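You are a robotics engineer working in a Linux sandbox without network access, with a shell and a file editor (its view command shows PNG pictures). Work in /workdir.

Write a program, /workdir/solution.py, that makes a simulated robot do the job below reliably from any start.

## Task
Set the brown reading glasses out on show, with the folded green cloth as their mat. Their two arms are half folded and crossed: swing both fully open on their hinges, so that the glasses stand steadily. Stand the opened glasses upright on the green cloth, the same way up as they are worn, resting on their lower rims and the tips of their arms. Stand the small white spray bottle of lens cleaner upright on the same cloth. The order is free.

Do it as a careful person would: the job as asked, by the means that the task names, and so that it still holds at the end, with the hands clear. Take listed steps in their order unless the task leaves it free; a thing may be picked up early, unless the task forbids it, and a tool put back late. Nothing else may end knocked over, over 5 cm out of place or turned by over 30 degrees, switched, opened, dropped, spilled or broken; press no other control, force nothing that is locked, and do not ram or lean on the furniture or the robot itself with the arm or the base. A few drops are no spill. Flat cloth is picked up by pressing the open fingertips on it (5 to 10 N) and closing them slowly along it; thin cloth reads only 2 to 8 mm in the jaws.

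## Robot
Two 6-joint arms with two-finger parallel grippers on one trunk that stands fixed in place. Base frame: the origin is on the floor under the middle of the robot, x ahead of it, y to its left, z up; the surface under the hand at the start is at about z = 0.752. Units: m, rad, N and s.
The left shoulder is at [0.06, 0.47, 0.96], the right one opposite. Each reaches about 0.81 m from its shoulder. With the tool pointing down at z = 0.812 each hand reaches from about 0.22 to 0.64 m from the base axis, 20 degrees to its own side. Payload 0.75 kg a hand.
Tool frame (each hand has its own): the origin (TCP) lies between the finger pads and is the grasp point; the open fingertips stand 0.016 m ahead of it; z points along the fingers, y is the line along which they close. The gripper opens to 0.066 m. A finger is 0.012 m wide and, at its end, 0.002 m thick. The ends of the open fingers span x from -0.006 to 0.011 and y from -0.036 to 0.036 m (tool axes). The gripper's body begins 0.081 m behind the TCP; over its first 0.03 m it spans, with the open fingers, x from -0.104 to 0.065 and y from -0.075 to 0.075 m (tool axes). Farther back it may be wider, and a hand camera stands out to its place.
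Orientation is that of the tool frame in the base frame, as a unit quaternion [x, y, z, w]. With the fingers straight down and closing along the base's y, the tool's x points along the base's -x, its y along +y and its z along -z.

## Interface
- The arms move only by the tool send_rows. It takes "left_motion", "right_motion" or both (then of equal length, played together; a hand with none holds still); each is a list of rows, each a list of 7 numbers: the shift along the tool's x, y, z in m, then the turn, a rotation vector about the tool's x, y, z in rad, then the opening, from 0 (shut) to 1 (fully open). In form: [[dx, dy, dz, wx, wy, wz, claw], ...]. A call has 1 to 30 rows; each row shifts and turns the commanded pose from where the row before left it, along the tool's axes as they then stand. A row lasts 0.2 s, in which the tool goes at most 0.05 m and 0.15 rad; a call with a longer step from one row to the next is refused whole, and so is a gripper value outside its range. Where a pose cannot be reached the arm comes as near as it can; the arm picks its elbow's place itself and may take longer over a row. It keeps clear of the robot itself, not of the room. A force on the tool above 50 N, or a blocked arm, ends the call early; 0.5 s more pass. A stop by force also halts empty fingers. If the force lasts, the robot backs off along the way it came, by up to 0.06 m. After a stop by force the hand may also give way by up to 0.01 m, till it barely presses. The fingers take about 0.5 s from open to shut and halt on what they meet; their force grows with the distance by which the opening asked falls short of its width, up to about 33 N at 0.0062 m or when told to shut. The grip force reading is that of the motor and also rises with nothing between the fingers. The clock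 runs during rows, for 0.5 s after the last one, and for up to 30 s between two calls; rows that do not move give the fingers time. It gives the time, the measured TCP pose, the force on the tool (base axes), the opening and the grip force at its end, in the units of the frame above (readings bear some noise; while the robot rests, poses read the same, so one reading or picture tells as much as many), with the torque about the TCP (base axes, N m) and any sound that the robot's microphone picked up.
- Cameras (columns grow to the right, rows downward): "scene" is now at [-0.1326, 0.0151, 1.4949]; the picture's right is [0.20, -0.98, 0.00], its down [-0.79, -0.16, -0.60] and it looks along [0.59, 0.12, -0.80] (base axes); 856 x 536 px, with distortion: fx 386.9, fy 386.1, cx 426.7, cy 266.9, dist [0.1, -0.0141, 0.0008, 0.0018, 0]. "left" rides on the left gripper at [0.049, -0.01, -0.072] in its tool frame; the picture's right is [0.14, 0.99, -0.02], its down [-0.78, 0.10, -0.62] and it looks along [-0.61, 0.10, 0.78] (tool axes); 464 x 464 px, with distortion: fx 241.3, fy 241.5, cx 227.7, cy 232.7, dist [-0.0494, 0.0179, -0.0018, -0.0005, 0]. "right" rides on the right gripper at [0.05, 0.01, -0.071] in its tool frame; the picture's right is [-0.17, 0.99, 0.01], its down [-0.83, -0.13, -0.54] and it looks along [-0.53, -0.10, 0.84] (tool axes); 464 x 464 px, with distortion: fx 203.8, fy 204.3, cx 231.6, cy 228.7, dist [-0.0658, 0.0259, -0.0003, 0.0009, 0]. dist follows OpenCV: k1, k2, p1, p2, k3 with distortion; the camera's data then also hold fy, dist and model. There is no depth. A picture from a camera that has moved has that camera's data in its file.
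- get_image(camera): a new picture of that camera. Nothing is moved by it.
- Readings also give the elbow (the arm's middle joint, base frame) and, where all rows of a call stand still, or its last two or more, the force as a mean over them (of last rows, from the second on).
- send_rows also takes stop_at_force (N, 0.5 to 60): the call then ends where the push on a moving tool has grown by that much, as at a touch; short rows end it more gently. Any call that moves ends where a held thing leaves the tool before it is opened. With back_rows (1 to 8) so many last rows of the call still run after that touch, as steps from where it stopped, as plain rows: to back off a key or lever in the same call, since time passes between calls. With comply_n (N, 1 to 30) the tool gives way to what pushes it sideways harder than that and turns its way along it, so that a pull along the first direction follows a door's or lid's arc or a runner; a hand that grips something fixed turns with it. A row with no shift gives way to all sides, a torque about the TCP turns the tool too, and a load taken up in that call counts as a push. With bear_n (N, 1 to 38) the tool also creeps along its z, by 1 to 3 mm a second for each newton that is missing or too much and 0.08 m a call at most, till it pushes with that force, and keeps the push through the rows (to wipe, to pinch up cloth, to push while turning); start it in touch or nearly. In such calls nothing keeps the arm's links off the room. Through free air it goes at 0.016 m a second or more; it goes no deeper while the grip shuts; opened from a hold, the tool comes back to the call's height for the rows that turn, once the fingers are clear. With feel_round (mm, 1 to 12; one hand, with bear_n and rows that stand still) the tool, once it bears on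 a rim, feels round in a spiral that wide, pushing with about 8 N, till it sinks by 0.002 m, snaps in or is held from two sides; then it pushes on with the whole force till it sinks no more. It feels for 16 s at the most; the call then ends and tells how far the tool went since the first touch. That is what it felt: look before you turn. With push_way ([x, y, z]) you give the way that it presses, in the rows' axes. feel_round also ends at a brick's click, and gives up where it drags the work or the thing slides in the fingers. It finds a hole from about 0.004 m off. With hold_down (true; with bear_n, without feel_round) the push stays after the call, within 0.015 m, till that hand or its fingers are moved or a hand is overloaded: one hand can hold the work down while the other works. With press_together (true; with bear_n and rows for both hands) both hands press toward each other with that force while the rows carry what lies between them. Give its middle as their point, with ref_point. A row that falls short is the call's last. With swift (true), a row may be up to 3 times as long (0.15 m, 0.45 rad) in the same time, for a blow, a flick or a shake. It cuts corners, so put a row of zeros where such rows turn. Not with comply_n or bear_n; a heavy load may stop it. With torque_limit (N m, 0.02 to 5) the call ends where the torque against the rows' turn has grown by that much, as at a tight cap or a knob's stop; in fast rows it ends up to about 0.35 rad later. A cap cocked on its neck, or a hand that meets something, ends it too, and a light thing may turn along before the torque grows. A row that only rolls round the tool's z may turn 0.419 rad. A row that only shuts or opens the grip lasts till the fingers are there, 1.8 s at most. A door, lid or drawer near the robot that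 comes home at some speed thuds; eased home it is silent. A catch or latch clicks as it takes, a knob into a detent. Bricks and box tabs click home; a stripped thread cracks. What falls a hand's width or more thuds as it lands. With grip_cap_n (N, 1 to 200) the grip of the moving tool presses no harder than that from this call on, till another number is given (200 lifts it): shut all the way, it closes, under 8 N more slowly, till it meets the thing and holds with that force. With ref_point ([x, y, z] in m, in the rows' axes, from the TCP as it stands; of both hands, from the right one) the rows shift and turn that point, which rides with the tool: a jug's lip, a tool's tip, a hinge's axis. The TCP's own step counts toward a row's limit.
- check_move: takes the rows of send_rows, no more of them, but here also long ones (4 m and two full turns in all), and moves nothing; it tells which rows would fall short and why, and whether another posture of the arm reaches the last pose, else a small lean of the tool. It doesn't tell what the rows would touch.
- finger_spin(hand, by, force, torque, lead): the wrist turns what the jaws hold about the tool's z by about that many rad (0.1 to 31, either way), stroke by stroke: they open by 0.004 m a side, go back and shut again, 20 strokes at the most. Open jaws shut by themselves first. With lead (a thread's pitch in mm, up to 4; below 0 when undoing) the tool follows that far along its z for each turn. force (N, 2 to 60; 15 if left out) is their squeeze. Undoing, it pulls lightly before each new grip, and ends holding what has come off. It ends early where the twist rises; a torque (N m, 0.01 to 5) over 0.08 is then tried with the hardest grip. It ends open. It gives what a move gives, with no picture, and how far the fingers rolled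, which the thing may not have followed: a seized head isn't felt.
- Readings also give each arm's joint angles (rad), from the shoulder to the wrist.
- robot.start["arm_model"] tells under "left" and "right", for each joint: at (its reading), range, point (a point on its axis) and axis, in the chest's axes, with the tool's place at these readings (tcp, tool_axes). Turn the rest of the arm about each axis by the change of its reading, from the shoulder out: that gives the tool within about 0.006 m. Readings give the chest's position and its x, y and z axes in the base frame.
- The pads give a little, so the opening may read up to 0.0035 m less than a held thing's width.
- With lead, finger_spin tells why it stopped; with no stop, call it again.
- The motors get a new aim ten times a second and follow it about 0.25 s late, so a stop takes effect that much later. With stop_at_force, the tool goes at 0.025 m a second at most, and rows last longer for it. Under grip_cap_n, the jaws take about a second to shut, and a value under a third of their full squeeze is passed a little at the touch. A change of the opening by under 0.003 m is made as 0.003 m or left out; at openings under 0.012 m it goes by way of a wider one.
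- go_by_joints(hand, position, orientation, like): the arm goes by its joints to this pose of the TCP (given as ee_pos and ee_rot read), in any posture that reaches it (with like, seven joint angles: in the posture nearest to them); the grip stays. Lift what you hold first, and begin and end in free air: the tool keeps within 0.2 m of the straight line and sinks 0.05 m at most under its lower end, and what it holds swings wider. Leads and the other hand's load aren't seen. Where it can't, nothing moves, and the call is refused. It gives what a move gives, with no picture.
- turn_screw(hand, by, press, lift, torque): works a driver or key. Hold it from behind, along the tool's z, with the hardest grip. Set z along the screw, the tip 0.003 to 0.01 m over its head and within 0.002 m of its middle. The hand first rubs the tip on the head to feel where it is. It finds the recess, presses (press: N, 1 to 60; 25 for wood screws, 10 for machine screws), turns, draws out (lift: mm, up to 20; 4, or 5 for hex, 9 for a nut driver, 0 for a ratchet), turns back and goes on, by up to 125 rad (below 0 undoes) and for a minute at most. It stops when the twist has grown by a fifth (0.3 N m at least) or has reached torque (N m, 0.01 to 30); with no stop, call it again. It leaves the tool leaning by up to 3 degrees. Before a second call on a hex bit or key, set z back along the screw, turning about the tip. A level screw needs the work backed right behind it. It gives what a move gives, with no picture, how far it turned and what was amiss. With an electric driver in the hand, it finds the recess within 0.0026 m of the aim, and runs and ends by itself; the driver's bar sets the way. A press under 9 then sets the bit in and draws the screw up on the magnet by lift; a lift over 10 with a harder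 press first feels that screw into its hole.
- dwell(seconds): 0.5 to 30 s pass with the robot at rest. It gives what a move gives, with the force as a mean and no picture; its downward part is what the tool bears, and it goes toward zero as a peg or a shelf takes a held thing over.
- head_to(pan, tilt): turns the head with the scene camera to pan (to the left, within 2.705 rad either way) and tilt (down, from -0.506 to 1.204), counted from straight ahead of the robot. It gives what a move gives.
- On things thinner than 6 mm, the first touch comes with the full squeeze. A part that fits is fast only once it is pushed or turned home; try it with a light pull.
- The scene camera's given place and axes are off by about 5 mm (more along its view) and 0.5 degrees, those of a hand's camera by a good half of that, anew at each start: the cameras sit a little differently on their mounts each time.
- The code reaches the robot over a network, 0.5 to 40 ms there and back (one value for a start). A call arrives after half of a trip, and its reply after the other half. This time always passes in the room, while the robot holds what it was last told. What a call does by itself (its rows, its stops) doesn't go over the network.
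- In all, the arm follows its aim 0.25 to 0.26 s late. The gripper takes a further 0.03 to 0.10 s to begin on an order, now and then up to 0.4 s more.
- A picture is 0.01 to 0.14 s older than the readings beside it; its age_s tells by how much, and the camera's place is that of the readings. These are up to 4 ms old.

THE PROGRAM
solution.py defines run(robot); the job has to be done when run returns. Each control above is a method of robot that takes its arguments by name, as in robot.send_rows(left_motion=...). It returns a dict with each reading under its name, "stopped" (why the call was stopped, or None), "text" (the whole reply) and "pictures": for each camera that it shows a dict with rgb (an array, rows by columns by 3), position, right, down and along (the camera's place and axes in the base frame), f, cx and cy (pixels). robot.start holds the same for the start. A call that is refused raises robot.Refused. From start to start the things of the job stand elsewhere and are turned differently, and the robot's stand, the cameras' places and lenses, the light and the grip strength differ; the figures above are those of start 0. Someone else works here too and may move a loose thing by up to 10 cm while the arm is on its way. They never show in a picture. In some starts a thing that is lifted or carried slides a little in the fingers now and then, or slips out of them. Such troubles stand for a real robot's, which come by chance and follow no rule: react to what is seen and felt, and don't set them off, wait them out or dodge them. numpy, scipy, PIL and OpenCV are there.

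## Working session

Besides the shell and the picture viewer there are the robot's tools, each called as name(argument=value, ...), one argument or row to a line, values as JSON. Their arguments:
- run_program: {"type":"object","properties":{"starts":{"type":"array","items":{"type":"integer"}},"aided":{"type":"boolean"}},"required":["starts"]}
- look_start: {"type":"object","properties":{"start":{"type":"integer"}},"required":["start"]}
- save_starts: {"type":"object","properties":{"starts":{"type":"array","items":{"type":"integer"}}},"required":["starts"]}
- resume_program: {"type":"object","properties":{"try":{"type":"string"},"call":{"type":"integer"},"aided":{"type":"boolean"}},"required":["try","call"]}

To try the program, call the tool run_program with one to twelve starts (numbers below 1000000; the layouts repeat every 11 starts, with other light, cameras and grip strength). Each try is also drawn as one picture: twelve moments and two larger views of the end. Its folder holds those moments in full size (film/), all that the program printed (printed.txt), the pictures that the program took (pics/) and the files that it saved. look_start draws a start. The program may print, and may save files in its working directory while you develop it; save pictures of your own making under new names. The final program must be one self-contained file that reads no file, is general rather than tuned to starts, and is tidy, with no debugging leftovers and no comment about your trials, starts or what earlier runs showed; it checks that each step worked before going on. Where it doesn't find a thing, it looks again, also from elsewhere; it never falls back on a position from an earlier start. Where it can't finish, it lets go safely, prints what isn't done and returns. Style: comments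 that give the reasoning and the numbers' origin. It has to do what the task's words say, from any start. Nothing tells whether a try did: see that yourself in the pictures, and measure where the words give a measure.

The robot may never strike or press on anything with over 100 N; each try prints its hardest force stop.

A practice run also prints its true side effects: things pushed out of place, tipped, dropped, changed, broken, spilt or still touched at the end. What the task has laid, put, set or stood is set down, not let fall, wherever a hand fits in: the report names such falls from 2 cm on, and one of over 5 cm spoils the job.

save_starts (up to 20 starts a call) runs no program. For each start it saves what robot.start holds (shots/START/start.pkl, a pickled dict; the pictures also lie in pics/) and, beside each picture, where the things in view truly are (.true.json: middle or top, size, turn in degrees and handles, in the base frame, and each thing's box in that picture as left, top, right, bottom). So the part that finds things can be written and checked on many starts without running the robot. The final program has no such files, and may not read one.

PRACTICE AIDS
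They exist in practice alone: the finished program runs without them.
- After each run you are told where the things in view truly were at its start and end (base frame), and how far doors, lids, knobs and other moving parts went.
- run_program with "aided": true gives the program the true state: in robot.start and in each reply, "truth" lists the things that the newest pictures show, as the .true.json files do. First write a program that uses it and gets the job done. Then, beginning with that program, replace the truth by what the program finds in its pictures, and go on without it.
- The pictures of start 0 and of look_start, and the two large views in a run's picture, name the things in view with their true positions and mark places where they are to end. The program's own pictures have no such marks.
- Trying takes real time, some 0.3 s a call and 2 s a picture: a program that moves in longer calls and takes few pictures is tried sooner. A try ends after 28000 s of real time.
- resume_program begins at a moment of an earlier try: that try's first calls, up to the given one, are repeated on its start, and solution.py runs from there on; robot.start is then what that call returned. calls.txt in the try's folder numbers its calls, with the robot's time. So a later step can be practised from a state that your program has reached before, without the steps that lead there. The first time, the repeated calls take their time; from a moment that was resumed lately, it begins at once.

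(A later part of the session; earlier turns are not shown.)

run_program(
  starts=[100,101,102,103,104,105,106,107,108,109,110],
  aided=true,
)

```text
start 100: the program ran to its end; ended at 2722 s after 1142 calls; force stops 0; side effects: reading glasses was dropped, not set down; picture: runs/018_start100/film.png
truly, at the start (base frame, m): reading glasses left temple middle [0.477, -0.121, 0.814], turned to 34.7 degrees (shut 84.0, open 0.0); reading glasses right temple middle [0.484, -0.152, 0.814], turned to 41.7 degrees (shut 88.0, open 0.0); reading glasses middle [0.555, -0.14, 0.816], turned 90.0 degrees; folded cleaning cloth middle [0.39, 0.196, 0.801]; spray bottle middle [0.594, 0.129, 0.836], turned -115.0 degrees; spray cap middle [0.594, 0.129, 0.895], turned -115.0 degrees; spray pump middle [0.594, 0.129, 0.844], turned -115.0 degrees; cleaner lid middle [0.609, -0.429, 0.889], turned to -0.0 degrees (shut 0.0, open 98.0); cleaner start button middle [0.546, -0.494, 0.879], slid to -0.0 (shut 0.0, open 0.002); ultrasonic cleaner middle [0.598, -0.43, 0.835], turned -89.0 degrees; lens brush middle [0.659, -0.195, 0.799], turned -18.0 degrees
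truly, at the end (base frame, m): reading glasses left temple middle [0.409, -0.238, 0.815], turned to 2.5 degrees (shut 84.0, open 0.0); reading glasses right temple middle [0.449, -0.312, 0.816], turned to 73.8 degrees (shut 88.0, open 0.0); reading glasses middle [0.469, -0.337, 0.815], turned 66.0 degrees; folded cleaning cloth middle [0.39, 0.199, 0.801]; spray bottle middle [0.594, 0.129, 0.836], turned -115.0 degrees; cleaner start button middle [0.546, -0.494, 0.879], slid to -0.0 (shut 0.0, open 0.002); cleaner lid middle [0.609, -0.429, 0.889], turned to -0.0 degrees (shut 0.0, open 98.0); ultrasonic cleaner middle [0.598, -0.43, 0.835], turned -89.0 degrees; spray button middle [0.594, 0.129, 0.898], slid to -0.0 (shut 0.0, open 0.004); spray cap middle [0.594, 0.129, 0.895], turned -115.0 degrees
truly, parts that move: reading glasses left temple turns from 84 (shut) to 0 (open) degrees: 34.7 at the start, -0 to 36.5 on the way, 2.5 at the end; reading glasses right temple turns from 88 (shut) to 0 (open) degrees: 41.7 at the start, 41.7 to 73.8 on the way, 73.8 at the end; cleaner lid turns from 0 (shut) to 98 (open) degrees: -0 at the start, -0 to -0 on the way, -0 at the end; cleaner start button slides from 0 (shut) to 2 (open) mm: -0 at the start, -0 to -0 on the way, -0 at the end; blue glasses case lid turns from 0 (shut) to 100 (open) degrees: 100 at the start, 100 to 100 on the way, 100 at the end; thumb stick turns from 0 (shut) to 20 (open) degrees: 0 at the start, 0 to 0 on the way, 0 at the end; spray button slides from 0 (shut) to 4 (open) mm: -0 at the start, -0 to -0 on the way, -0 at the end; grey sunglasses right temple turns from 88 (shut) to 0 (open) degrees: 88.4 at the start, 88.4 to 88.4 on the way, 88.4 at the end
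@65 Setback: the glasses could not be lowered
#79 !! ['stopped in row 4 (right hand): the held thing left the tool; the commanded pose is now the measured one']
@79 Setback: the right hand was stopped: stopped in row 4 (right hand): the held thing left the tool; the commanded pose is now the measured one
#87 !! ['heard: thud']
@125 Setback: the glasses: not where expected
@176 Setback: the glasses: not where expected
@225 Setback: the glasses: not where expected
@278 Setback: the glasses: not where expected
@327 Setback: the glasses: not where expected
@376 Setback: the glasses: not where expected
@423 Setback: the glasses: not where expected
@471 Setback: the glasses: not where expected
@522 Setback: the glasses: not where expected
@571 Setback: the glasses: not where expected
@618 Setback: the glasses: not where expected
@672 Setback: the glasses: not where expected
@681 Setback: the glasses: not where expected
@733 Setback: the glasses: not where expected
@785 Setback: the glasses: not where expected
@834 Setback: the glasses: not where expected
@886 Setback: the glasses: not where expected
@933 Setback: the glasses: not where expected
@988 Setback: the glasses: not where expected
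@1036 Setback: the glasses: not where expected
@1088 Setback: the glasses: not where expected
@1139 Setback: the glasses: not where expected
Not done: the glasses could not be found
TRUE feet [-425 -491 -321 -436] z 1 tilt [-1 -0] fold [2.5 73.8] bottle tilt 0 in -111
cpu 413 desk 0.7888 [-0.9 0.2 0.0 2.1 0.4 -2.6] [1.4 1.0 -0.6 -3.9 1.4 2.9]

start 101: the program ran to its end; ended at 502 s after 243 calls; force stops 0; side effects: none; picture: runs/018_start101/film.png
truly, at the start (base frame, m): reading glasses left temple middle [0.474, -0.133, 0.704], turned to 34.6 degrees (shut 84.0, open 0.0); reading glasses right temple middle [0.503, -0.129, 0.705], turned to 40.7 degrees (shut 88.0, open 0.0); reading glasses middle [0.494, -0.064, 0.705], turned 178.0 degrees; folded cleaning cloth middle [0.292, 0.019, 0.691]; spray bottle middle [0.53, 0.073, 0.722], turned -113.0 degrees; spray cap middle [0.53, 0.073, 0.774], turned -113.0 degrees; spray pump middle [0.53, 0.073, 0.729], turned -113.0 degrees; cleaner lid middle [0.498, -0.426, 0.768], turned to -0.0 degrees (shut 0.0, open 98.0); cleaner start button middle [0.438, -0.478, 0.76], slid to -0.0 (shut 0.0, open 0.001); ultrasonic cleaner middle [0.488, -0.425, 0.722], turned -93.0 degrees; lens brush middle [0.491, -0.211, 0.689], turned 16.0 degrees; grey sunglasses middle [0.64, 0.146, 0.699], turned -102.0 degrees; blue glasses case middle [0.633, 0.148, 0.693], turned -101.0 degrees; blue glasses case lid middle [0.681, 0.138, 0.728], turned to 100.0 degrees (shut 0.0, open 100.0); keyboard middle [0.66, -0.498, 0.949], turned -91.0 degrees; monitor power button middle [0.761, -0.342, 1.029], slid to -0.0 (shut 0.0, open 0.001)
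truly, at the end (base frame, m): reading glasses left temple middle [0.362, 0.012, 0.717], turned to 1.6 degrees (shut 84.0, open 0.0); reading glasses right temple middle [0.25, 0.055, 0.716], turned to 2.9 degrees (shut 88.0, open 0.0); reading glasses middle [0.274, -0.046, 0.716], turned -21.0 degrees; folded cleaning cloth middle [0.292, 0.019, 0.69]; spray bottle middle [0.293, 0.018, 0.732], turned 147.0 degrees; cleaner start button middle [0.438, -0.478, 0.76], slid to -0.0 (shut 0.0, open 0.001); keyboard middle [0.66, -0.498, 0.949], turned -91.0 degrees; cleaner lid middle [0.498, -0.426, 0.768], turned to -0.0 degrees (shut 0.0, open 98.0); refill cap middle [0.437, -0.639, 0.779], turned -49.0 degrees; ultrasonic cleaner middle [0.488, -0.425, 0.722], turned -93.0 degrees
truly, parts that move: reading glasses left temple turns from 84 (shut) to 0 (open) degrees: 34.6 at the start, -0 to 34.6 on the way, 1.6 at the end; reading glasses right temple turns from 88 (shut) to 0 (open) degrees: 40.7 at the start, -0 to 40.7 on the way, 2.9 at the end; cleaner lid turns from 0 (shut) to 98 (open) degrees: -0 at the start, -0 to -0 on the way, -0 at the end; cleaner start button slides from 0 (shut) to 1 (open) mm: -0 at the start, -0 to -0 on the way, -0 at the end; blue glasses case lid turns from 0 (shut) to 100 (open) degrees: 100 at the start, 100 to 100 on the way, 100 at the end; monitor power button slides from 0 (shut) to 1 (open) mm: -0 at the start, -0 to -0 on the way, -0 at the end; thumb stick turns from 0 (shut) to 20 (open) degrees: 0 at the start, 0 to 0 on the way, 0 at the end; computer power button slides from 0 (shut) to 1 (open) mm: -0 at the start, -0 to -0 on the way, -0 at the end
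@89 Setback: the glasses: not where expected
@127 Setback: the glasses: not where expected
@164 Setback: the glasses: not where expected
@200 Setback: the glasses: not where expected
Done.
TRUE feet [4 0 1 5] z 15 tilt [-0 1] fold [1.6 2.9] bottle tilt 2 in 61
cpu 48 desk 0.6818 [-0.6 0.8 -0.8 2.0 0.3 5.5] [-0.2 1.1 -1.1 -0.3 1.2 -1.3]

start 102: the program ran to its end; ended at 428 s after 183 calls; force stops 0; side effects: none; picture: runs/018_start102/film.png
truly, at the start (base frame, m): reading glasses left temple middle [0.606, -0.225, 0.809], turned to 41.8 degrees (shut 84.0, open 0.0); reading glasses right temple middle [0.595, -0.252, 0.809], turned to 35.8 degrees (shut 88.0, open 0.0); reading glasses middle [0.673, -0.247, 0.809], turned 81.0 degrees; folded cleaning cloth middle [0.383, 0.053, 0.794]; spray bottle middle [0.646, -0.08, 0.83], turned -97.0 degrees; spray cap middle [0.646, -0.08, 0.889], turned -97.0 degrees; spray pump middle [0.646, -0.08, 0.838], turned -97.0 degrees; grey sunglasses middle [0.758, 0.035, 0.803], turned -97.0 degrees; blue glasses case middle [0.751, 0.037, 0.796], turned -95.0 degrees
truly, at the end (base frame, m): reading glasses left temple middle [0.302, 0.066, 0.822], turned to -0.0 degrees (shut 84.0, open 0.0); reading glasses right temple middle [0.424, 0.003, 0.824], turned to -0.0 degrees (shut 88.0, open 0.0); reading glasses middle [0.405, 0.117, 0.825], turned 153.0 degrees; folded cleaning cloth middle [0.383, 0.053, 0.794]; spray bottle middle [0.367, 0.04, 0.841], turned -100.0 degrees; spray button middle [0.365, 0.04, 0.903], slid to -0.0 (shut 0.0, open 0.004); spray cap middle [0.365, 0.04, 0.9], turned -100.0 degrees; spray pump middle [0.366, 0.04, 0.849], turned -100.0 degrees
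truly, parts that move: reading glasses left temple turns from 84 (shut) to 0 (open) degrees: 41.8 at the start, -0 to 42.7 on the way, -0 at the end; reading glasses right temple turns from 88 (shut) to 0 (open) degrees: 35.8 at the start, -0 to 35.8 on the way, -0 at the end; cleaner lid turns from 0 (shut) to 98 (open) degrees: -0 at the start, -0 to -0 on the way, -0 at the end; blue glasses case lid turns from 0 (shut) to 100 (open) degrees: 100 at the start, 100 to 100 on the way, 100 at the end; lower controller button slides from 0 (shut) to 2 (open) mm: -0 at the start, -0 to -0 on the way, -0 at the end; thumb stick turns from 0 (shut) to 20 (open) degrees: 0 at the start, 0 to 0 on the way, 0 at the end; upper controller button slides from 0 (shut) to 2 (open) mm: -0 at the start, -0 to -0 on the way, -0 at the end; grey sunglasses left temple turns from 84 (shut) to 0 (open) degrees: 83.5 at the start, 83.5 to 83.5 on the way, 83.5 at the end
@32 Setback: the glasses: not where expected
@50 Setback: the glasses: not where expected
@60 Setback: the glasses: not where expected
@70 Setback: the glasses: not where expected
@80 Setback: the glasses: not where expected
@90 Setback: the glasses: not where expected
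Done.
TRUE feet [9 11 5 4] z 17 tilt [1 -0] fold [-0.0 -0.0] bottle tilt 2 in 63
cpu 76 desk 0.7833 [-0.9 0.7 -0.9 4.2 2.2 0.2] [-1.4 0.1 0.2 4.3 -0.2 0.0]

start 103: the program ran to its end; ended at 160 s after 76 calls; force stops 0; side effects: none; picture: runs/018_start103/film.png
truly, at the start (base frame, m): reading glasses left temple middle [0.487, -0.036, 0.714], turned to 41.9 degrees (shut 84.0, open 0.0); reading glasses right temple middle [0.509, -0.035, 0.714], turned to 36.4 degrees (shut 88.0, open 0.0); reading glasses middle [0.483, 0.022, 0.714], turned -168.0 degrees; folded cleaning cloth middle [0.281, 0.071, 0.703]; spray bottle middle [0.526, 0.144, 0.734], turned -114.0 degrees; spray cap middle [0.526, 0.144, 0.787], turned -114.0 degrees; spray pump middle [0.526, 0.144, 0.741], turned -114.0 degrees; cleaner lid middle [0.526, -0.358, 0.781], turned to -0.0 degrees (shut 0.0, open 98.0); cleaner start button middle [0.468, -0.413, 0.773], slid to -0.0 (shut 0.0, open 0.001); lens brush middle [0.557, -0.144, 0.701], turned 31.0 degrees; ultrasonic cleaner middle [0.516, -0.358, 0.734], turned -91.0 degrees; grey sunglasses middle [0.653, 0.225, 0.711], turned -100.0 degrees; blue glasses case middle [0.647, 0.227, 0.705], turned -99.0 degrees; lower controller button middle [0.716, -0.177, 0.739], slid to -0.0 (shut 0.0, open 0.001); game controller middle [0.695, -0.155, 0.718], turned -128.0 degrees; blue glasses case lid middle [0.695, 0.219, 0.74], turned to 100.0 degrees (shut 0.0, open 100.0)
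truly, at the end (base frame, m): reading glasses left temple middle [0.311, 0.123, 0.729], turned to -0.0 degrees (shut 84.0, open 0.0); reading glasses right temple middle [0.231, 0.044, 0.729], turned to 0.0 degrees (shut 88.0, open 0.0); reading glasses middle [0.324, 0.029, 0.729], turned 44.0 degrees; folded cleaning cloth middle [0.281, 0.071, 0.703]; spray bottle middle [0.526, 0.144, 0.734], turned -114.0 degrees; cleaner start button middle [0.468, -0.413, 0.773], slid to -0.0 (shut 0.0, open 0.001); cleaner lid middle [0.526, -0.358, 0.781], turned to -0.0 degrees (shut 0.0, open 98.0); refill cap middle [0.446, -0.604, 0.788], turned -80.0 degrees; keyboard middle [0.708, -0.458, 0.964], turned -91.0 degrees; ultrasonic cleaner middle [0.516, -0.358, 0.734], turned -91.0 degrees; refill bottle middle [0.446, -0.604, 0.744], turned -80.0 degrees
truly, parts that move: reading glasses left temple turns from 84 (shut) to 0 (open) degrees: 41.9 at the start, -0 to 42.2 on the way, -0 at the end; reading glasses right temple turns from 88 (shut) to 0 (open) degrees: 36.4 at the start, -0 to 36.4 on the way, 0 at the end; cleaner lid turns from 0 (shut) to 98 (open) degrees: -0 at the start, -0 to -0 on the way, -0 at the end; cleaner start button slides from 0 (shut) to 1 (open) mm: -0 at the start, -0 to -0 on the way, -0 at the end; lower controller button slides from 0 (shut) to 1 (open) mm: -0 at the start, -0 to -0 on the way, -0 at the end; blue glasses case lid turns from 0 (shut) to 100 (open) degrees: 100 at the start, 100 to 100 on the way, 100 at the end; thumb stick turns from 0 (shut) to 20 (open) degrees: 0 at the start, 0 to 0 on the way, 0 at the end; monitor power button slides from 0 (shut) to 1 (open) mm: -0 at the start, -0 to -0 on the way,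 -0 at the end
@73 Setback: no hand reaches the bottle
@73 Setback: no hand reaches the bottle
@73 Setback: no hand reaches the bottle
@73 Setback: no hand reaches the bottle
@73 Setback: no hand reaches the bottle
@73 Setback: no hand reaches the bottle
@73 Setback: no hand reaches the bottle
@73 Setback: no hand reaches the bottle
@73 Setback: no hand reaches the bottle
@73 Setback: no hand reaches the bottle
@73 Setback: no hand reaches the bottle
@73 Setback: no hand reaches the bottle
@73 Setback: no hand reaches the bottle
@73 Setback: no hand reaches the bottle
@73 Setback: no hand reaches the bottle
@73 Setback: no hand reaches the bottle
@73 Setback: no hand reaches the bottle
@73 Setback: no hand reaches the bottle
@73 Setback: no hand reaches the bottle
@73 Setback: no hand reaches the bottle
@73 Setback: no hand reaches the bottle
@73 Setback: no hand reaches the bottle
@73 Setback: no hand reaches the bottle
Not done: the bottle does not stand on the cloth
TRUE feet [8 10 15 12] z 17 tilt [0 1] fold [-0.0 0.0] bottle tilt 0 in -148
cpu 24 desk 0.6936 [2.6 0.3 -0.6 -6.6 1.9 -1.2] [1.1 -0.1 0.4 -3.6 0.3 -1.5]

start 104: the program ran to its end; ended at 50 s after 19 calls; force stops 0; side effects: none; picture: runs/018_start104/film.png
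truly, at the start (base frame, m): reading glasses left temple middle [0.501, 0.019, 0.777], turned to 36.3 degrees (shut 84.0, open 0.0); reading glasses right temple middle [0.507, -0.006, 0.777], turned to 41.8 degrees (shut 88.0, open 0.0); reading glasses middle [0.572, 0.007, 0.778], turned 93.0 degrees; folded cleaning cloth middle [0.348, 0.244, 0.764]; spray bottle middle [0.594, 0.134, 0.797], turned -110.0 degrees; spray cap middle [0.594, 0.134, 0.854], turned -110.0 degrees; spray pump middle [0.594, 0.134, 0.805], turned -110.0 degrees; grey sunglasses middle [0.722, 0.235, 0.772], turned -103.0 degrees; blue glasses case middle [0.716, 0.237, 0.766], turned -102.0 degrees; blue glasses case lid middle [0.767, 0.226, 0.803], turned to 100.0 degrees (shut 0.0, open 100.0)
truly, at the end (base frame, m): reading glasses left temple middle [0.501, 0.019, 0.777], turned to 36.3 degrees (shut 84.0, open 0.0); reading glasses right temple middle [0.507, -0.006, 0.777], turned to 41.8 degrees (shut 88.0, open 0.0); reading glasses middle [0.572, 0.007, 0.778], turned 93.0 degrees; folded cleaning cloth middle [0.348, 0.244, 0.764]; spray bottle middle [0.594, 0.134, 0.797], turned -110.0 degrees; cleaner start button middle [0.489, -0.435, 0.838], slid to -0.0 (shut 0.0, open 0.002); cleaner lid middle [0.555, -0.38, 0.847], turned to -0.0 degrees (shut 0.0, open 98.0); refill cap middle [0.507, -0.589, 0.85], turned -58.0 degrees; ultrasonic cleaner middle [0.544, -0.379, 0.797], turned -94.0 degrees; keyboard middle [0.728, -0.462, 1.044], turned -92.0 degrees; refill bottle middle [0.507, -0.589, 0.805], turned -58.0 degrees; spray button middle [0.594, 0.134, 0.857], slid to -0.0 (shut 0.0, open 0.004); spray cap middle [0.594, 0.134, 0.854], turned -110.0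 degrees
truly, parts that move: reading glasses left temple turns from 84 (shut) to 0 (open) degrees: 36.3 at the start, 36.3 to 36.3 on the way, 36.3 at the end; reading glasses right temple turns from 88 (shut) to 0 (open) degrees: 41.8 at the start, 41.8 to 41.8 on the way, 41.8 at the end; blue glasses case lid turns from 0 (shut) to 100 (open) degrees: 100 at the start, 100 to 100 on the way, 100 at the end; cleaner start button slides from 0 (shut) to 2 (open) mm: -0 at the start, -0 to -0 on the way, -0 at the end; cleaner lid turns from 0 (shut) to 98 (open) degrees: -0 at the start, -0 to -0 on the way, -0 at the end; thumb stick turns from 0 (shut) to 20 (open) degrees: 0 at the start, 0 to 0 on the way, 0 at the end; spray button slides from 0 (shut) to 4 (open) mm: -0 at the start, -0 to -0 on the way, -0 at the end; lower controller button slides from 0 (shut) to 2 (open) mm: -0 at the start, -0 to -0 on the way, -0 at the end
@17 Setback: no hand reaches the glasses
@17 Setback: no hand reaches the glasses
@17 Setback: no hand reaches the glasses
@17 Setback: no hand reaches the glasses
@17 Setback: no hand reaches the glasses
@17 Setback: no hand reaches the glasses
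@17 Setback: no hand reaches the glasses
@17 Setback: no hand reaches the glasses
@17 Setback: no hand reaches the glasses
@17 Setback: no hand reaches the glasses
@17 Setback: no hand reaches the glasses
@17 Setback: no hand reaches the glasses
@17 Setback: no hand reaches the glasses
@17 Setback: no hand reaches the glasses
@17 Setback: no hand reaches the glasses
@17 Setback: no hand reaches the glasses
@17 Setback: no hand reaches the glasses
@17 Setback: no hand reaches the glasses
@17 Setback: no hand reaches the glasses
@17 Setback: no hand reaches the glasses
@17 Setback: no hand reaches the glasses
@17 Setback: no hand reaches the glasses
@17 Setback: no hand reaches the glasses
@17 Setback: no hand reaches the glasses
Not done: the glasses are not fully open; the glasses do not stand on the cloth; the bottle does not stand on the cloth
TRUE feet [-181 -199 -86 -209] z 1 tilt [0 0] fold [36.3 41.8] bottle tilt 0 in -183
cpu 12 desk 0.7446 [0.3 0.7 -0.3 0.7 1.1 -2.6] [0.5 -0.0 -0.1 -1.3 0.7 -2.1]

start 105: the program ran to its end; ended at 2194 s after 1018 calls; force stops 0; side effects: bath was pushed out of place; refill was pushed out of place; picture: runs/018_start105/film.png
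truly, at the start (base frame, m): reading glasses left temple middle [0.588, 0.387, 0.82], turned to 34.3 degrees (shut 84.0, open 0.0); reading glasses right temple middle [0.62, 0.38, 0.82], turned to 40.0 degrees (shut 88.0, open 0.0); reading glasses middle [0.635, 0.45, 0.821], turned 158.0 degrees; folded cleaning cloth middle [0.394, 0.513, 0.807]; spray bottle middle [0.634, 0.621, 0.842], turned -101.0 degrees; cleaner start button middle [0.569, -0.021, 0.886], slid to -0.0 (shut 0.0, open 0.002); cleaner lid middle [0.633, 0.046, 0.896], turned to -0.0 degrees (shut 0.0, open 98.0); ultrasonic cleaner middle [0.621, 0.045, 0.842], turned -88.0 degrees; refill bottle middle [0.573, -0.198, 0.854], turned -104.0 degrees; spray cap middle [0.634, 0.621, 0.903], turned -101.0 degrees; spray pump middle [0.634, 0.621, 0.851], turned -101.0 degrees; lens brush middle [0.655, 0.324, 0.805], turned -44.0 degrees
truly, at the end (base frame, m): reading glasses left temple middle [0.267, 0.054, 0.818], turned to 0.0 degrees (shut 84.0, open 0.0); reading glasses right temple middle [0.307, -0.014, 0.819], turned to 47.6 degrees (shut 88.0, open 0.0); reading glasses middle [0.368, -0.001, 0.819], turned 98.0 degrees; folded cleaning cloth middle [0.394, 0.513, 0.807]; spray bottle middle [0.634, 0.621, 0.842], turned -101.0 degrees; refill cap middle [0.573, -0.258, 0.904], turned -103.0 degrees; cleaner start button middle [0.534, -0.191, 0.886], slid to -0.0 (shut 0.0, open 0.002); refill bottle middle [0.573, -0.258, 0.854], turned -103.0 degrees; funnel middle [0.587, -0.385, 0.825], turned -88.0 degrees; measuring jug middle [0.625, -0.566, 0.874], turned -88.0 degrees; refill cap middle [0.689, -0.442, 0.903], turned -82.0 degrees; cleaner lid middle [0.597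, -0.125, 0.896], turned to -0.0 degrees (shut 0.0, open 98.0)
truly, parts that move: reading glasses left temple turns from 84 (shut) to 0 (open) degrees: 34.3 at the start, -0 to 34.3 on the way, 0 at the end; reading glasses right temple turns from 88 (shut) to 0 (open) degrees: 40 at the start, 40 to 47.6 on the way, 47.6 at the end; cleaner start button slides from 0 (shut) to 2 (open) mm: -0 at the start, -0 to -0 on the way, -0 at the end; cleaner lid turns from 0 (shut) to 98 (open) degrees: -0 at the start, -0 to -0 on the way, -0 at the end; thumb stick turns from 0 (shut) to 20 (open) degrees: 0 at the start, 0 to 0 on the way, 0 at the end; lower controller button slides from 0 (shut) to 2 (open) mm: -0 at the start, -0 to -0 on the way, -0 at the end; upper controller button slides from 0 (shut) to 2 (open) mm: -0 at the start, -0 to -0 on the way, -0 at the end; computer power button slides from 0 (shut) to 2 (open) mm: -0 at the start, -0 to -0 on the way, -0 at the end
@60 Setback: the right hand fell short of its aim
@78 Setback: the glasses: not where expected
@87 Setback: the glasses: not where expected
@96 Setback: the glasses: not where expected
@105 Setback: the glasses: not where expected
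@122 Setback: the glasses: not where expected
@142 Setback: the glasses: not where expected
@227 Setback: the glasses: not where expected
@301 Setback: the glasses: not where expected
@373 Setback: the glasses: not where expected
@448 Setback: the glasses: not where expected
@464 Setback: the glasses: not where expected
@511 Setback: the glasses: not where expected
@562 Setback: the glasses: not where expected
@572 Setback: the glasses: not where expected
@595 Setback: the glasses: not where expected
@649 Setback: the glasses: not where expected
@721 Setback: the glasses: not where expected
@739 Setback: the glasses: not where expected
@799 Setback: the glasses: not where expected
@860 Setback: the glasses: not where expected
@922 Setback: the glasses: not where expected
@997 Setback: the glasses: not where expected
@1015 Setback: the glasses: not where expected
Not done: the glasses could not be found
TRUE feet [-331 -400 -285 -373] z -1 tilt [0 -0] fold [0.0 47.6] bottle tilt 0 in -181
cpu 368 desk 0.7912 [-0.8 1.2 -1.6 3.9 -0.6 1.2] [-0.7 -0.1 0.4 1.2 -2.6 6.1]

start 106: the simulator could not run this start; take another

start 107: the program ran to its end; ended at 309 s after 143 calls; force stops 0; side effects: none; picture: runs/018_start107/film.png
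truly, at the start (base frame, m): reading glasses left temple middle [0.687, -0.247, 0.823], turned to 36.1 degrees (shut 84.0, open 0.0); reading glasses right temple middle [0.708, -0.231, 0.823], turned to 42.0 degrees (shut 88.0, open 0.0); reading glasses middle [0.671, -0.178, 0.823], turned -154.0 degrees; folded cleaning cloth middle [0.41, -0.047, 0.81]; spray bottle middle [0.644, -0.068, 0.846], turned -122.0 degrees; spray cap middle [0.644, -0.068, 0.905], turned -122.0 degrees; spray pump middle [0.644, -0.068, 0.854], turned -122.0 degrees; grey sunglasses middle [0.752, 0.052, 0.819], turned -96.0 degrees; blue glasses case middle [0.744, 0.053, 0.812], turned -94.0 degrees
truly, at the end (base frame, m): reading glasses left temple middle [0.462, -0.103, 0.838], turned to 0.0 degrees (shut 84.0, open 0.0); reading glasses right temple middle [0.408, 0.011, 0.838], turned to 0.2 degrees (shut 88.0, open 0.0); reading glasses middle [0.358, -0.083, 0.836], turned -65.0 degrees; folded cleaning cloth middle [0.41, -0.047, 0.81]; spray bottle middle [0.435, -0.051, 0.856], turned -55.0 degrees; spray button middle [0.43, -0.056, 0.918], slid to -0.0 (shut 0.0, open 0.004); spray cap middle [0.43, -0.056, 0.916], turned -55.0 degrees; spray pump middle [0.434, -0.052, 0.864], turned -55.0 degrees; cleaner lid middle [0.664, -0.615, 0.899], turned to -0.0 degrees (shut 0.0, open 98.0); cleaner start button middle [0.603, -0.683, 0.889], slid to -0.0 (shut 0.0, open 0.002)
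truly, parts that move: reading glasses left temple turns from 84 (shut) to 0 (open) degrees: 36.1 at the start, -0 to 36.1 on the way, 0 at the end; reading glasses right temple turns from 88 (shut) to 0 (open) degrees: 42 at the start, -0 to 44.2 on the way, 0.2 at the end; cleaner lid turns from 0 (shut) to 98 (open) degrees: -0 at the start, -0 to -0 on the way, -0 at the end; blue glasses case lid turns from 0 (shut) to 100 (open) degrees: 100 at the start, 100 to 100 on the way, 100 at the end; spray button slides from 0 (shut) to 4 (open) mm: -0 at the start, -0 to -0 on the way, -0 at the end; thumb stick turns from 0 (shut) to 20 (open) degrees: 0 at the start, 0 to 0 on the way, 0 at the end; lower controller button slides from 0 (shut) to 2 (open) mm: -0 at the start, -0 to -0 on the way, -0 at the end; upper controller button slides from 0 (shut) to 2 (open) mm: -0 at the start, -0 to -0 on the way, -0 at the end
@74 Setback: the bottle: not where expected
@92 Setback: the bottle: not where expected
Done.
TRUE feet [16 17 9 11] z 16 tilt [0 2] fold [0.0 0.2] bottle tilt 7 in 61
cpu 48 desk 0.7952 [-1.2 0.9 -0.9 2.5 -0.1 -2.1] [-1.1 0.4 -0.1 3.2 1.3 0.5]

start 108: the program ran to its end; ended at 480 s after 239 calls; force stops 0; side effects: none; picture: runs/018_start108/film.png
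truly, at the start (base frame, m): reading glasses left temple middle [0.472, -0.063, 0.762], turned to 35.2 degrees (shut 84.0, open 0.0); reading glasses right temple middle [0.498, -0.053, 0.762], turned to 41.1 degrees (shut 88.0, open 0.0); reading glasses middle [0.475, 0.01, 0.762], turned -169.0 degrees; folded cleaning cloth middle [0.285, 0.186, 0.748]; spray bottle middle [0.487, 0.153, 0.782], turned -88.0 degrees; spray cap middle [0.487, 0.153, 0.838], turned -88.0 degrees; spray pump middle [0.487, 0.153, 0.79], turned -88.0 degrees; grey sunglasses middle [0.617, 0.253, 0.757], turned -95.0 degrees; blue glasses case middle [0.61, 0.254, 0.75], turned -94.0 degrees; blue glasses case lid middle [0.663, 0.251, 0.788], turned to 100.0 degrees (shut 0.0, open 100.0); cleaner lid middle [0.543, -0.379, 0.832], turned to -0.0 degrees (shut 0.0, open 98.0); lens brush middle [0.593, -0.203, 0.747], turned -72.0 degrees; ultrasonic cleaner middle [0.532, -0.38, 0.781], turned -86.0 degrees; cleaner start button middle [0.486, -0.444, 0.823], slid to -0.0 (shut 0.0, open 0.002)
truly, at the end (base frame, m): reading glasses left temple middle [0.243, 0.229, 0.777], turned to 0.0 degrees (shut 84.0, open 0.0); reading glasses right temple middle [0.299, 0.113, 0.776], turned to -0.0 degrees (shut 88.0, open 0.0); reading glasses middle [0.349, 0.209, 0.776], turned 116.0 degrees; folded cleaning cloth middle [0.285, 0.186, 0.748]; spray bottle middle [0.286, 0.173, 0.792], turned -13.0 degrees; cleaner start button middle [0.486, -0.444, 0.823], slid to -0.0 (shut 0.0, open 0.002); cleaner lid middle [0.543, -0.379, 0.832], turned to -0.0 degrees (shut 0.0, open 98.0); spray button middle [0.285, 0.172, 0.852], slid to -0.0 (shut 0.0, open 0.004); spray cap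 middle [0.285, 0.172, 0.849], turned -13.0 degrees; spray pump middle [0.286, 0.173, 0.8], turned -13.0 degrees; refill cap middle [0.481, -0.63, 0.837], turned -74.0 degrees; ultrasonic cleaner middle [0.532, -0.38, 0.781], turned -86.0 degrees; keyboard middle [0.727, -0.435, 1.027], turned -84.0 degrees; refill bottle middle [0.481, -0.63, 0.791], turned -74.0 degrees
truly, parts that move: reading glasses left temple turns from 84 (shut) to 0 (open) degrees: 35.2 at the start, -0 to 35.2 on the way, 0 at the end; reading glasses right temple turns from 88 (shut) to 0 (open) degrees: 41.1 at the start, -0 to 41.2 on the way, -0 at the end; blue glasses case lid turns from 0 (shut) to 100 (open) degrees: 100 at the start, 100 to 100 on the way, 100 at the end; cleaner lid turns from 0 (shut) to 98 (open) degrees: -0 at the start, -0 to -0 on the way, -0 at the end; cleaner start button slides from 0 (shut) to 2 (open) mm: -0 at the start, -0 to -0 on the way, -0 at the end; thumb stick turns from 0 (shut) to 20 (open) degrees: 0 at the start, 0 to 0 on the way, 0 at the end; grey sunglasses right temple turns from 88 (shut) to 0 (open) degrees: 88.5 at the start, 88.5 to 88.5 on the way, 88.5 at the end; grey sunglasses left temple turns from 84 (shut) to 0 (open) degrees: 83.5 at the start, 83.5 to 83.5 on the way, 83.5 at the end
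@59 Setback: the glasses: not where expected
@147 Setback: the glasses: not where expected
@183 Setback: the glasses: not where expected
Done.
TRUE feet [5 6 5 6] z 16 tilt [-1 1] fold [0.0 -0.0] bottle tilt 2 in 68
cpu 60 desk 0.7366 [0.4 -0.0 0.2 -0.9 -0.8 0.5] [0.5 0.3 -0.2 -1.2 -0.5 -2.3]

start 109: the program ran to its end; ended at 1298 s after 730 calls; force stops 0; side effects: none; picture: runs/018_start109/film.png
truly, at the start (base frame, m): reading glasses left temple middle [0.536, 0.04, 0.715], turned to 35.6 degrees (shut 84.0, open 0.0); reading glasses right temple middle [0.525, 0.064, 0.715], turned to 41.4 degrees (shut 88.0, open 0.0); reading glasses middle [0.465, 0.04, 0.716], turned -77.0 degrees; folded cleaning cloth middle [0.261, 0.277, 0.702]; spray bottle middle [0.501, 0.154, 0.733], turned -91.0 degrees; refill cap middle [0.601, -0.676, 0.783], turned -75.0 degrees; funnel middle [0.493, -0.698, 0.717], turned -42.0 degrees; refill cap middle [0.5, -0.527, 0.784], turned -112.0 degrees; empty refill bottle middle [0.601, -0.676, 0.74], turned -75.0 degrees; measuring jug middle [0.554, -0.848, 0.76], turned -85.0 degrees; refill bottle middle [0.5, -0.527, 0.741], turned -112.0 degrees; ultrasonic cleaner plug middle [0.724, -0.671, 0.767], turned -85.0 degrees; spray cap middle [0.501, 0.154, 0.786], turned -91.0 degrees; ultrasonic cleaner cord middle [0.628, -0.565, 0.701]; spray pump middle [0.501, 0.154, 0.74], turned -91.0 degrees; cleaner start button middle [0.483, -0.378, 0.771], slid to -0.0 (shut 0.0, open 0.001)
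truly, at the end (base frame, m): reading glasses left temple middle [0.417, 0.044, 0.715], turned to 2.1 degrees (shut 84.0, open 0.0); reading glasses right temple middle [0.295, 0.044, 0.714], turned to 0.4 degrees (shut 88.0, open 0.0); reading glasses middle [0.357, -0.041, 0.715], turned 0.0 degrees; folded cleaning cloth middle [0.261, 0.277, 0.702]; spray bottle middle [0.501, 0.154, 0.733], turned -91.0 degrees; cleaner start button middle [0.483, -0.378, 0.771], slid to -0.0 (shut 0.0, open 0.001); refill cap middle [0.5, -0.527, 0.784], turned -112.0 degrees; cleaner lid middle [0.536, -0.318, 0.78], turned to -0.0 degrees (shut 0.0, open 98.0); refill bottle middle [0.5, -0.527, 0.741], turned -112.0 degrees; keyboard middle [0.736, -0.387, 0.961], turned -92.0 degrees; ultrasonic cleaner middle [0.525, -0.319, 0.733], turned -85.0 degrees; spray cap middle [0.501, 0.154, 0.786], turned -91.0 degrees
truly, parts that move: reading glasses left temple turns from 84 (shut) to 0 (open) degrees: 35.6 at the start, -0 to 35.6 on the way, 2.1 at the end; reading glasses right temple turns from 88 (shut) to 0 (open) degrees: 41.4 at the start, -0 to 41.5 on the way, 0.4 at the end; cleaner start button slides from 0 (shut) to 1 (open) mm: -0 at the start, -0 to -0 on the way, -0 at the end; cleaner lid turns from 0 (shut) to 98 (open) degrees: -0 at the start, -0 to -0 on the way, -0 at the end; blue glasses case lid turns from 0 (shut) to 100 (open) degrees: 100 at the start, 100 to 100 on the way, 100 at the end; spray button slides from 0 (shut) to 4 (open) mm: -0 at the start, -0 to -0 on the way, -0 at the end; grey sunglasses right temple turns from 88 (shut) to 0 (open) degrees: 88.4 at the start, 88.4 to 88.4 on the way, 88.4 at the end; grey sunglasses left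 temple turns from 84 (shut) to 0 (open) degrees: 83.5 at the start, 83.5 to 83.5 on the way, 83.5 at the end
@148 Setback: the glasses could not be lowered
@188 Setback: the glasses could not be lowered
@225 Setback: the glasses could not be lowered
@392 Setback: the glasses could not be lowered
@475 Setback: the glasses: not where expected
Not done: the glasses do not stand on the cloth; the bottle does not stand on the cloth
TRUE feet [-286 -260 -170 -125] z 1 tilt [-0 0] fold [2.1 0.4] bottle tilt 0 in -142
cpu 139 desk 0.6912 [0.2 0.6 -0.3 -1.0 -0.7 4.1] [0.3 0.6 -1.0 -0.2 -0.0 1.8]

start 110: the program ran to its end; ended at 168 s after 80 calls; force stops 0; side effects: none; picture: runs/018_start110/film.png
truly, at the start (base frame, m): reading glasses left temple middle [0.478, -0.091, 0.773], turned to 36.2 degrees (shut 84.0, open 0.0); reading glasses right temple middle [0.496, -0.108, 0.774], turned to 41.9 degrees (shut 88.0, open 0.0); reading glasses middle [0.54, -0.067, 0.774], turned 124.0 degrees; folded cleaning cloth middle [0.316, 0.162, 0.762]; spray bottle middle [0.553, 0.088, 0.795], turned -130.0 degrees; spray cap middle [0.553, 0.088, 0.852], turned -130.0 degrees; spray pump middle [0.553, 0.088, 0.803], turned -130.0 degrees; cleaner lid middle [0.488, -0.447, 0.846], turned to -0.0 degrees (shut 0.0, open 98.0); lens brush middle [0.556, -0.31, 0.76], turned -38.0 degrees; cleaner start button middle [0.421, -0.501, 0.836], slid to -0.0 (shut 0.0, open 0.002); ultrasonic cleaner middle [0.477, -0.446, 0.795], turned -95.0 degrees; thumb stick middle [0.669, -0.18, 0.806], turned to 0.0 degrees (shut 0.0, open 20.0); game controller middle [0.664, -0.224, 0.778], turned -29.0 degrees
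truly, at the end (base frame, m): reading glasses left temple middle [0.354, 0.219, 0.791], turned to 0.0 degrees (shut 84.0, open 0.0); reading glasses right temple middle [0.263, 0.144, 0.786], turned to -0.0 degrees (shut 88.0, open 0.0); reading glasses middle [0.36, 0.12, 0.788], turned 40.0 degrees; folded cleaning cloth middle [0.316, 0.162, 0.762]; spray bottle middle [0.553, 0.088, 0.795], turned -130.0 degrees; cleaner start button middle [0.421, -0.501, 0.836], slid to -0.0 (shut 0.0, open 0.002); cleaner lid middle [0.488, -0.447, 0.846], turned to -0.0 degrees (shut 0.0, open 98.0); keyboard middle [0.669, -0.489, 1.042], turned -99.0 degrees; ultrasonic cleaner middle [0.477, -0.446, 0.795], turned -95.0 degrees; refill cap middle [0.405, -0.66, 0.853], turned -105.0 degrees; refill bottle middle [0.405, -0.66, 0.806], turned -105.0 degrees; lens brush middle [0.556, -0.31, 0.76], turned -38.0 degrees; monitor power button middle [0.776, -0.367, 1.127], slid to -0.0 (shut 0.0, open 0.002)
truly, parts that move: reading glasses left temple turns from 84 (shut) to 0 (open) degrees: 36.2 at the start, -0 to 36.4 on the way, 0 at the end; reading glasses right temple turns from 88 (shut) to 0 (open) degrees: 41.9 at the start, -0 to 42.2 on the way, -0 at the end; cleaner lid turns from 0 (shut) to 98 (open) degrees: -0 at the start, -0 to -0 on the way, -0 at the end; cleaner start button slides from 0 (shut) to 2 (open) mm: -0 at the start, -0 to -0 on the way, -0 at the end; thumb stick turns from 0 (shut) to 20 (open) degrees: 0 at the start, 0 to 0 on the way, 0 at the end; monitor power button slides from 0 (shut) to 2 (open) mm: -0 at the start, -0 to -0 on the way, -0 at the end; blue glasses case lid turns from 0 (shut) to 100 (open) degrees: 100 at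 the start, 100 to 100 on the way, 100 at the end; lower controller button slides from 0 (shut) to 2 (open) mm: -0 at the start, -0 to -0 on the way, -0 at the end
@76 Setback: no hand reaches the bottle
@76 Setback: no hand reaches the bottle
@76 Setback: no hand reaches the bottle
@76 Setback: no hand reaches the bottle
@76 Setback: no hand reaches the bottle
@76 Setback: no hand reaches the bottle
@76 Setback: no hand reaches the bottle
@76 Setback: no hand reaches the bottle
@76 Setback: no hand reaches the bottle
@76 Setback: no hand reaches the bottle
@76 Setback: no hand reaches the bottle
@76 Setback: no hand reaches the bottle
@76 Setback: no hand reaches the bottle
@76 Setback: no hand reaches the bottle
@76 Setback: no hand reaches the bottle
@76 Setback: no hand reaches the bottle
@76 Setback: no hand reaches the bottle
@76 Setback: no hand reaches the bottle
@76 Setback: no hand reaches the bottle
@76 Setback: no hand reaches the bottle
@76 Setback: no hand reaches the bottle
@76 Setback: no hand reaches the bottle
@76 Setback: no hand reaches the bottle
Not done: the bottle does not stand on the cloth
TRUE feet [15 13 10 15] z 17 tilt [-2 1] fold [0.0 -0.0] bottle tilt 0 in -127
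cpu 20 desk 0.7516 [-0.3 0.0 0.6 -0.1 -1.2 0.0] [0.6 0.5 -0.6 -2.2 1.1 -0.5]
```

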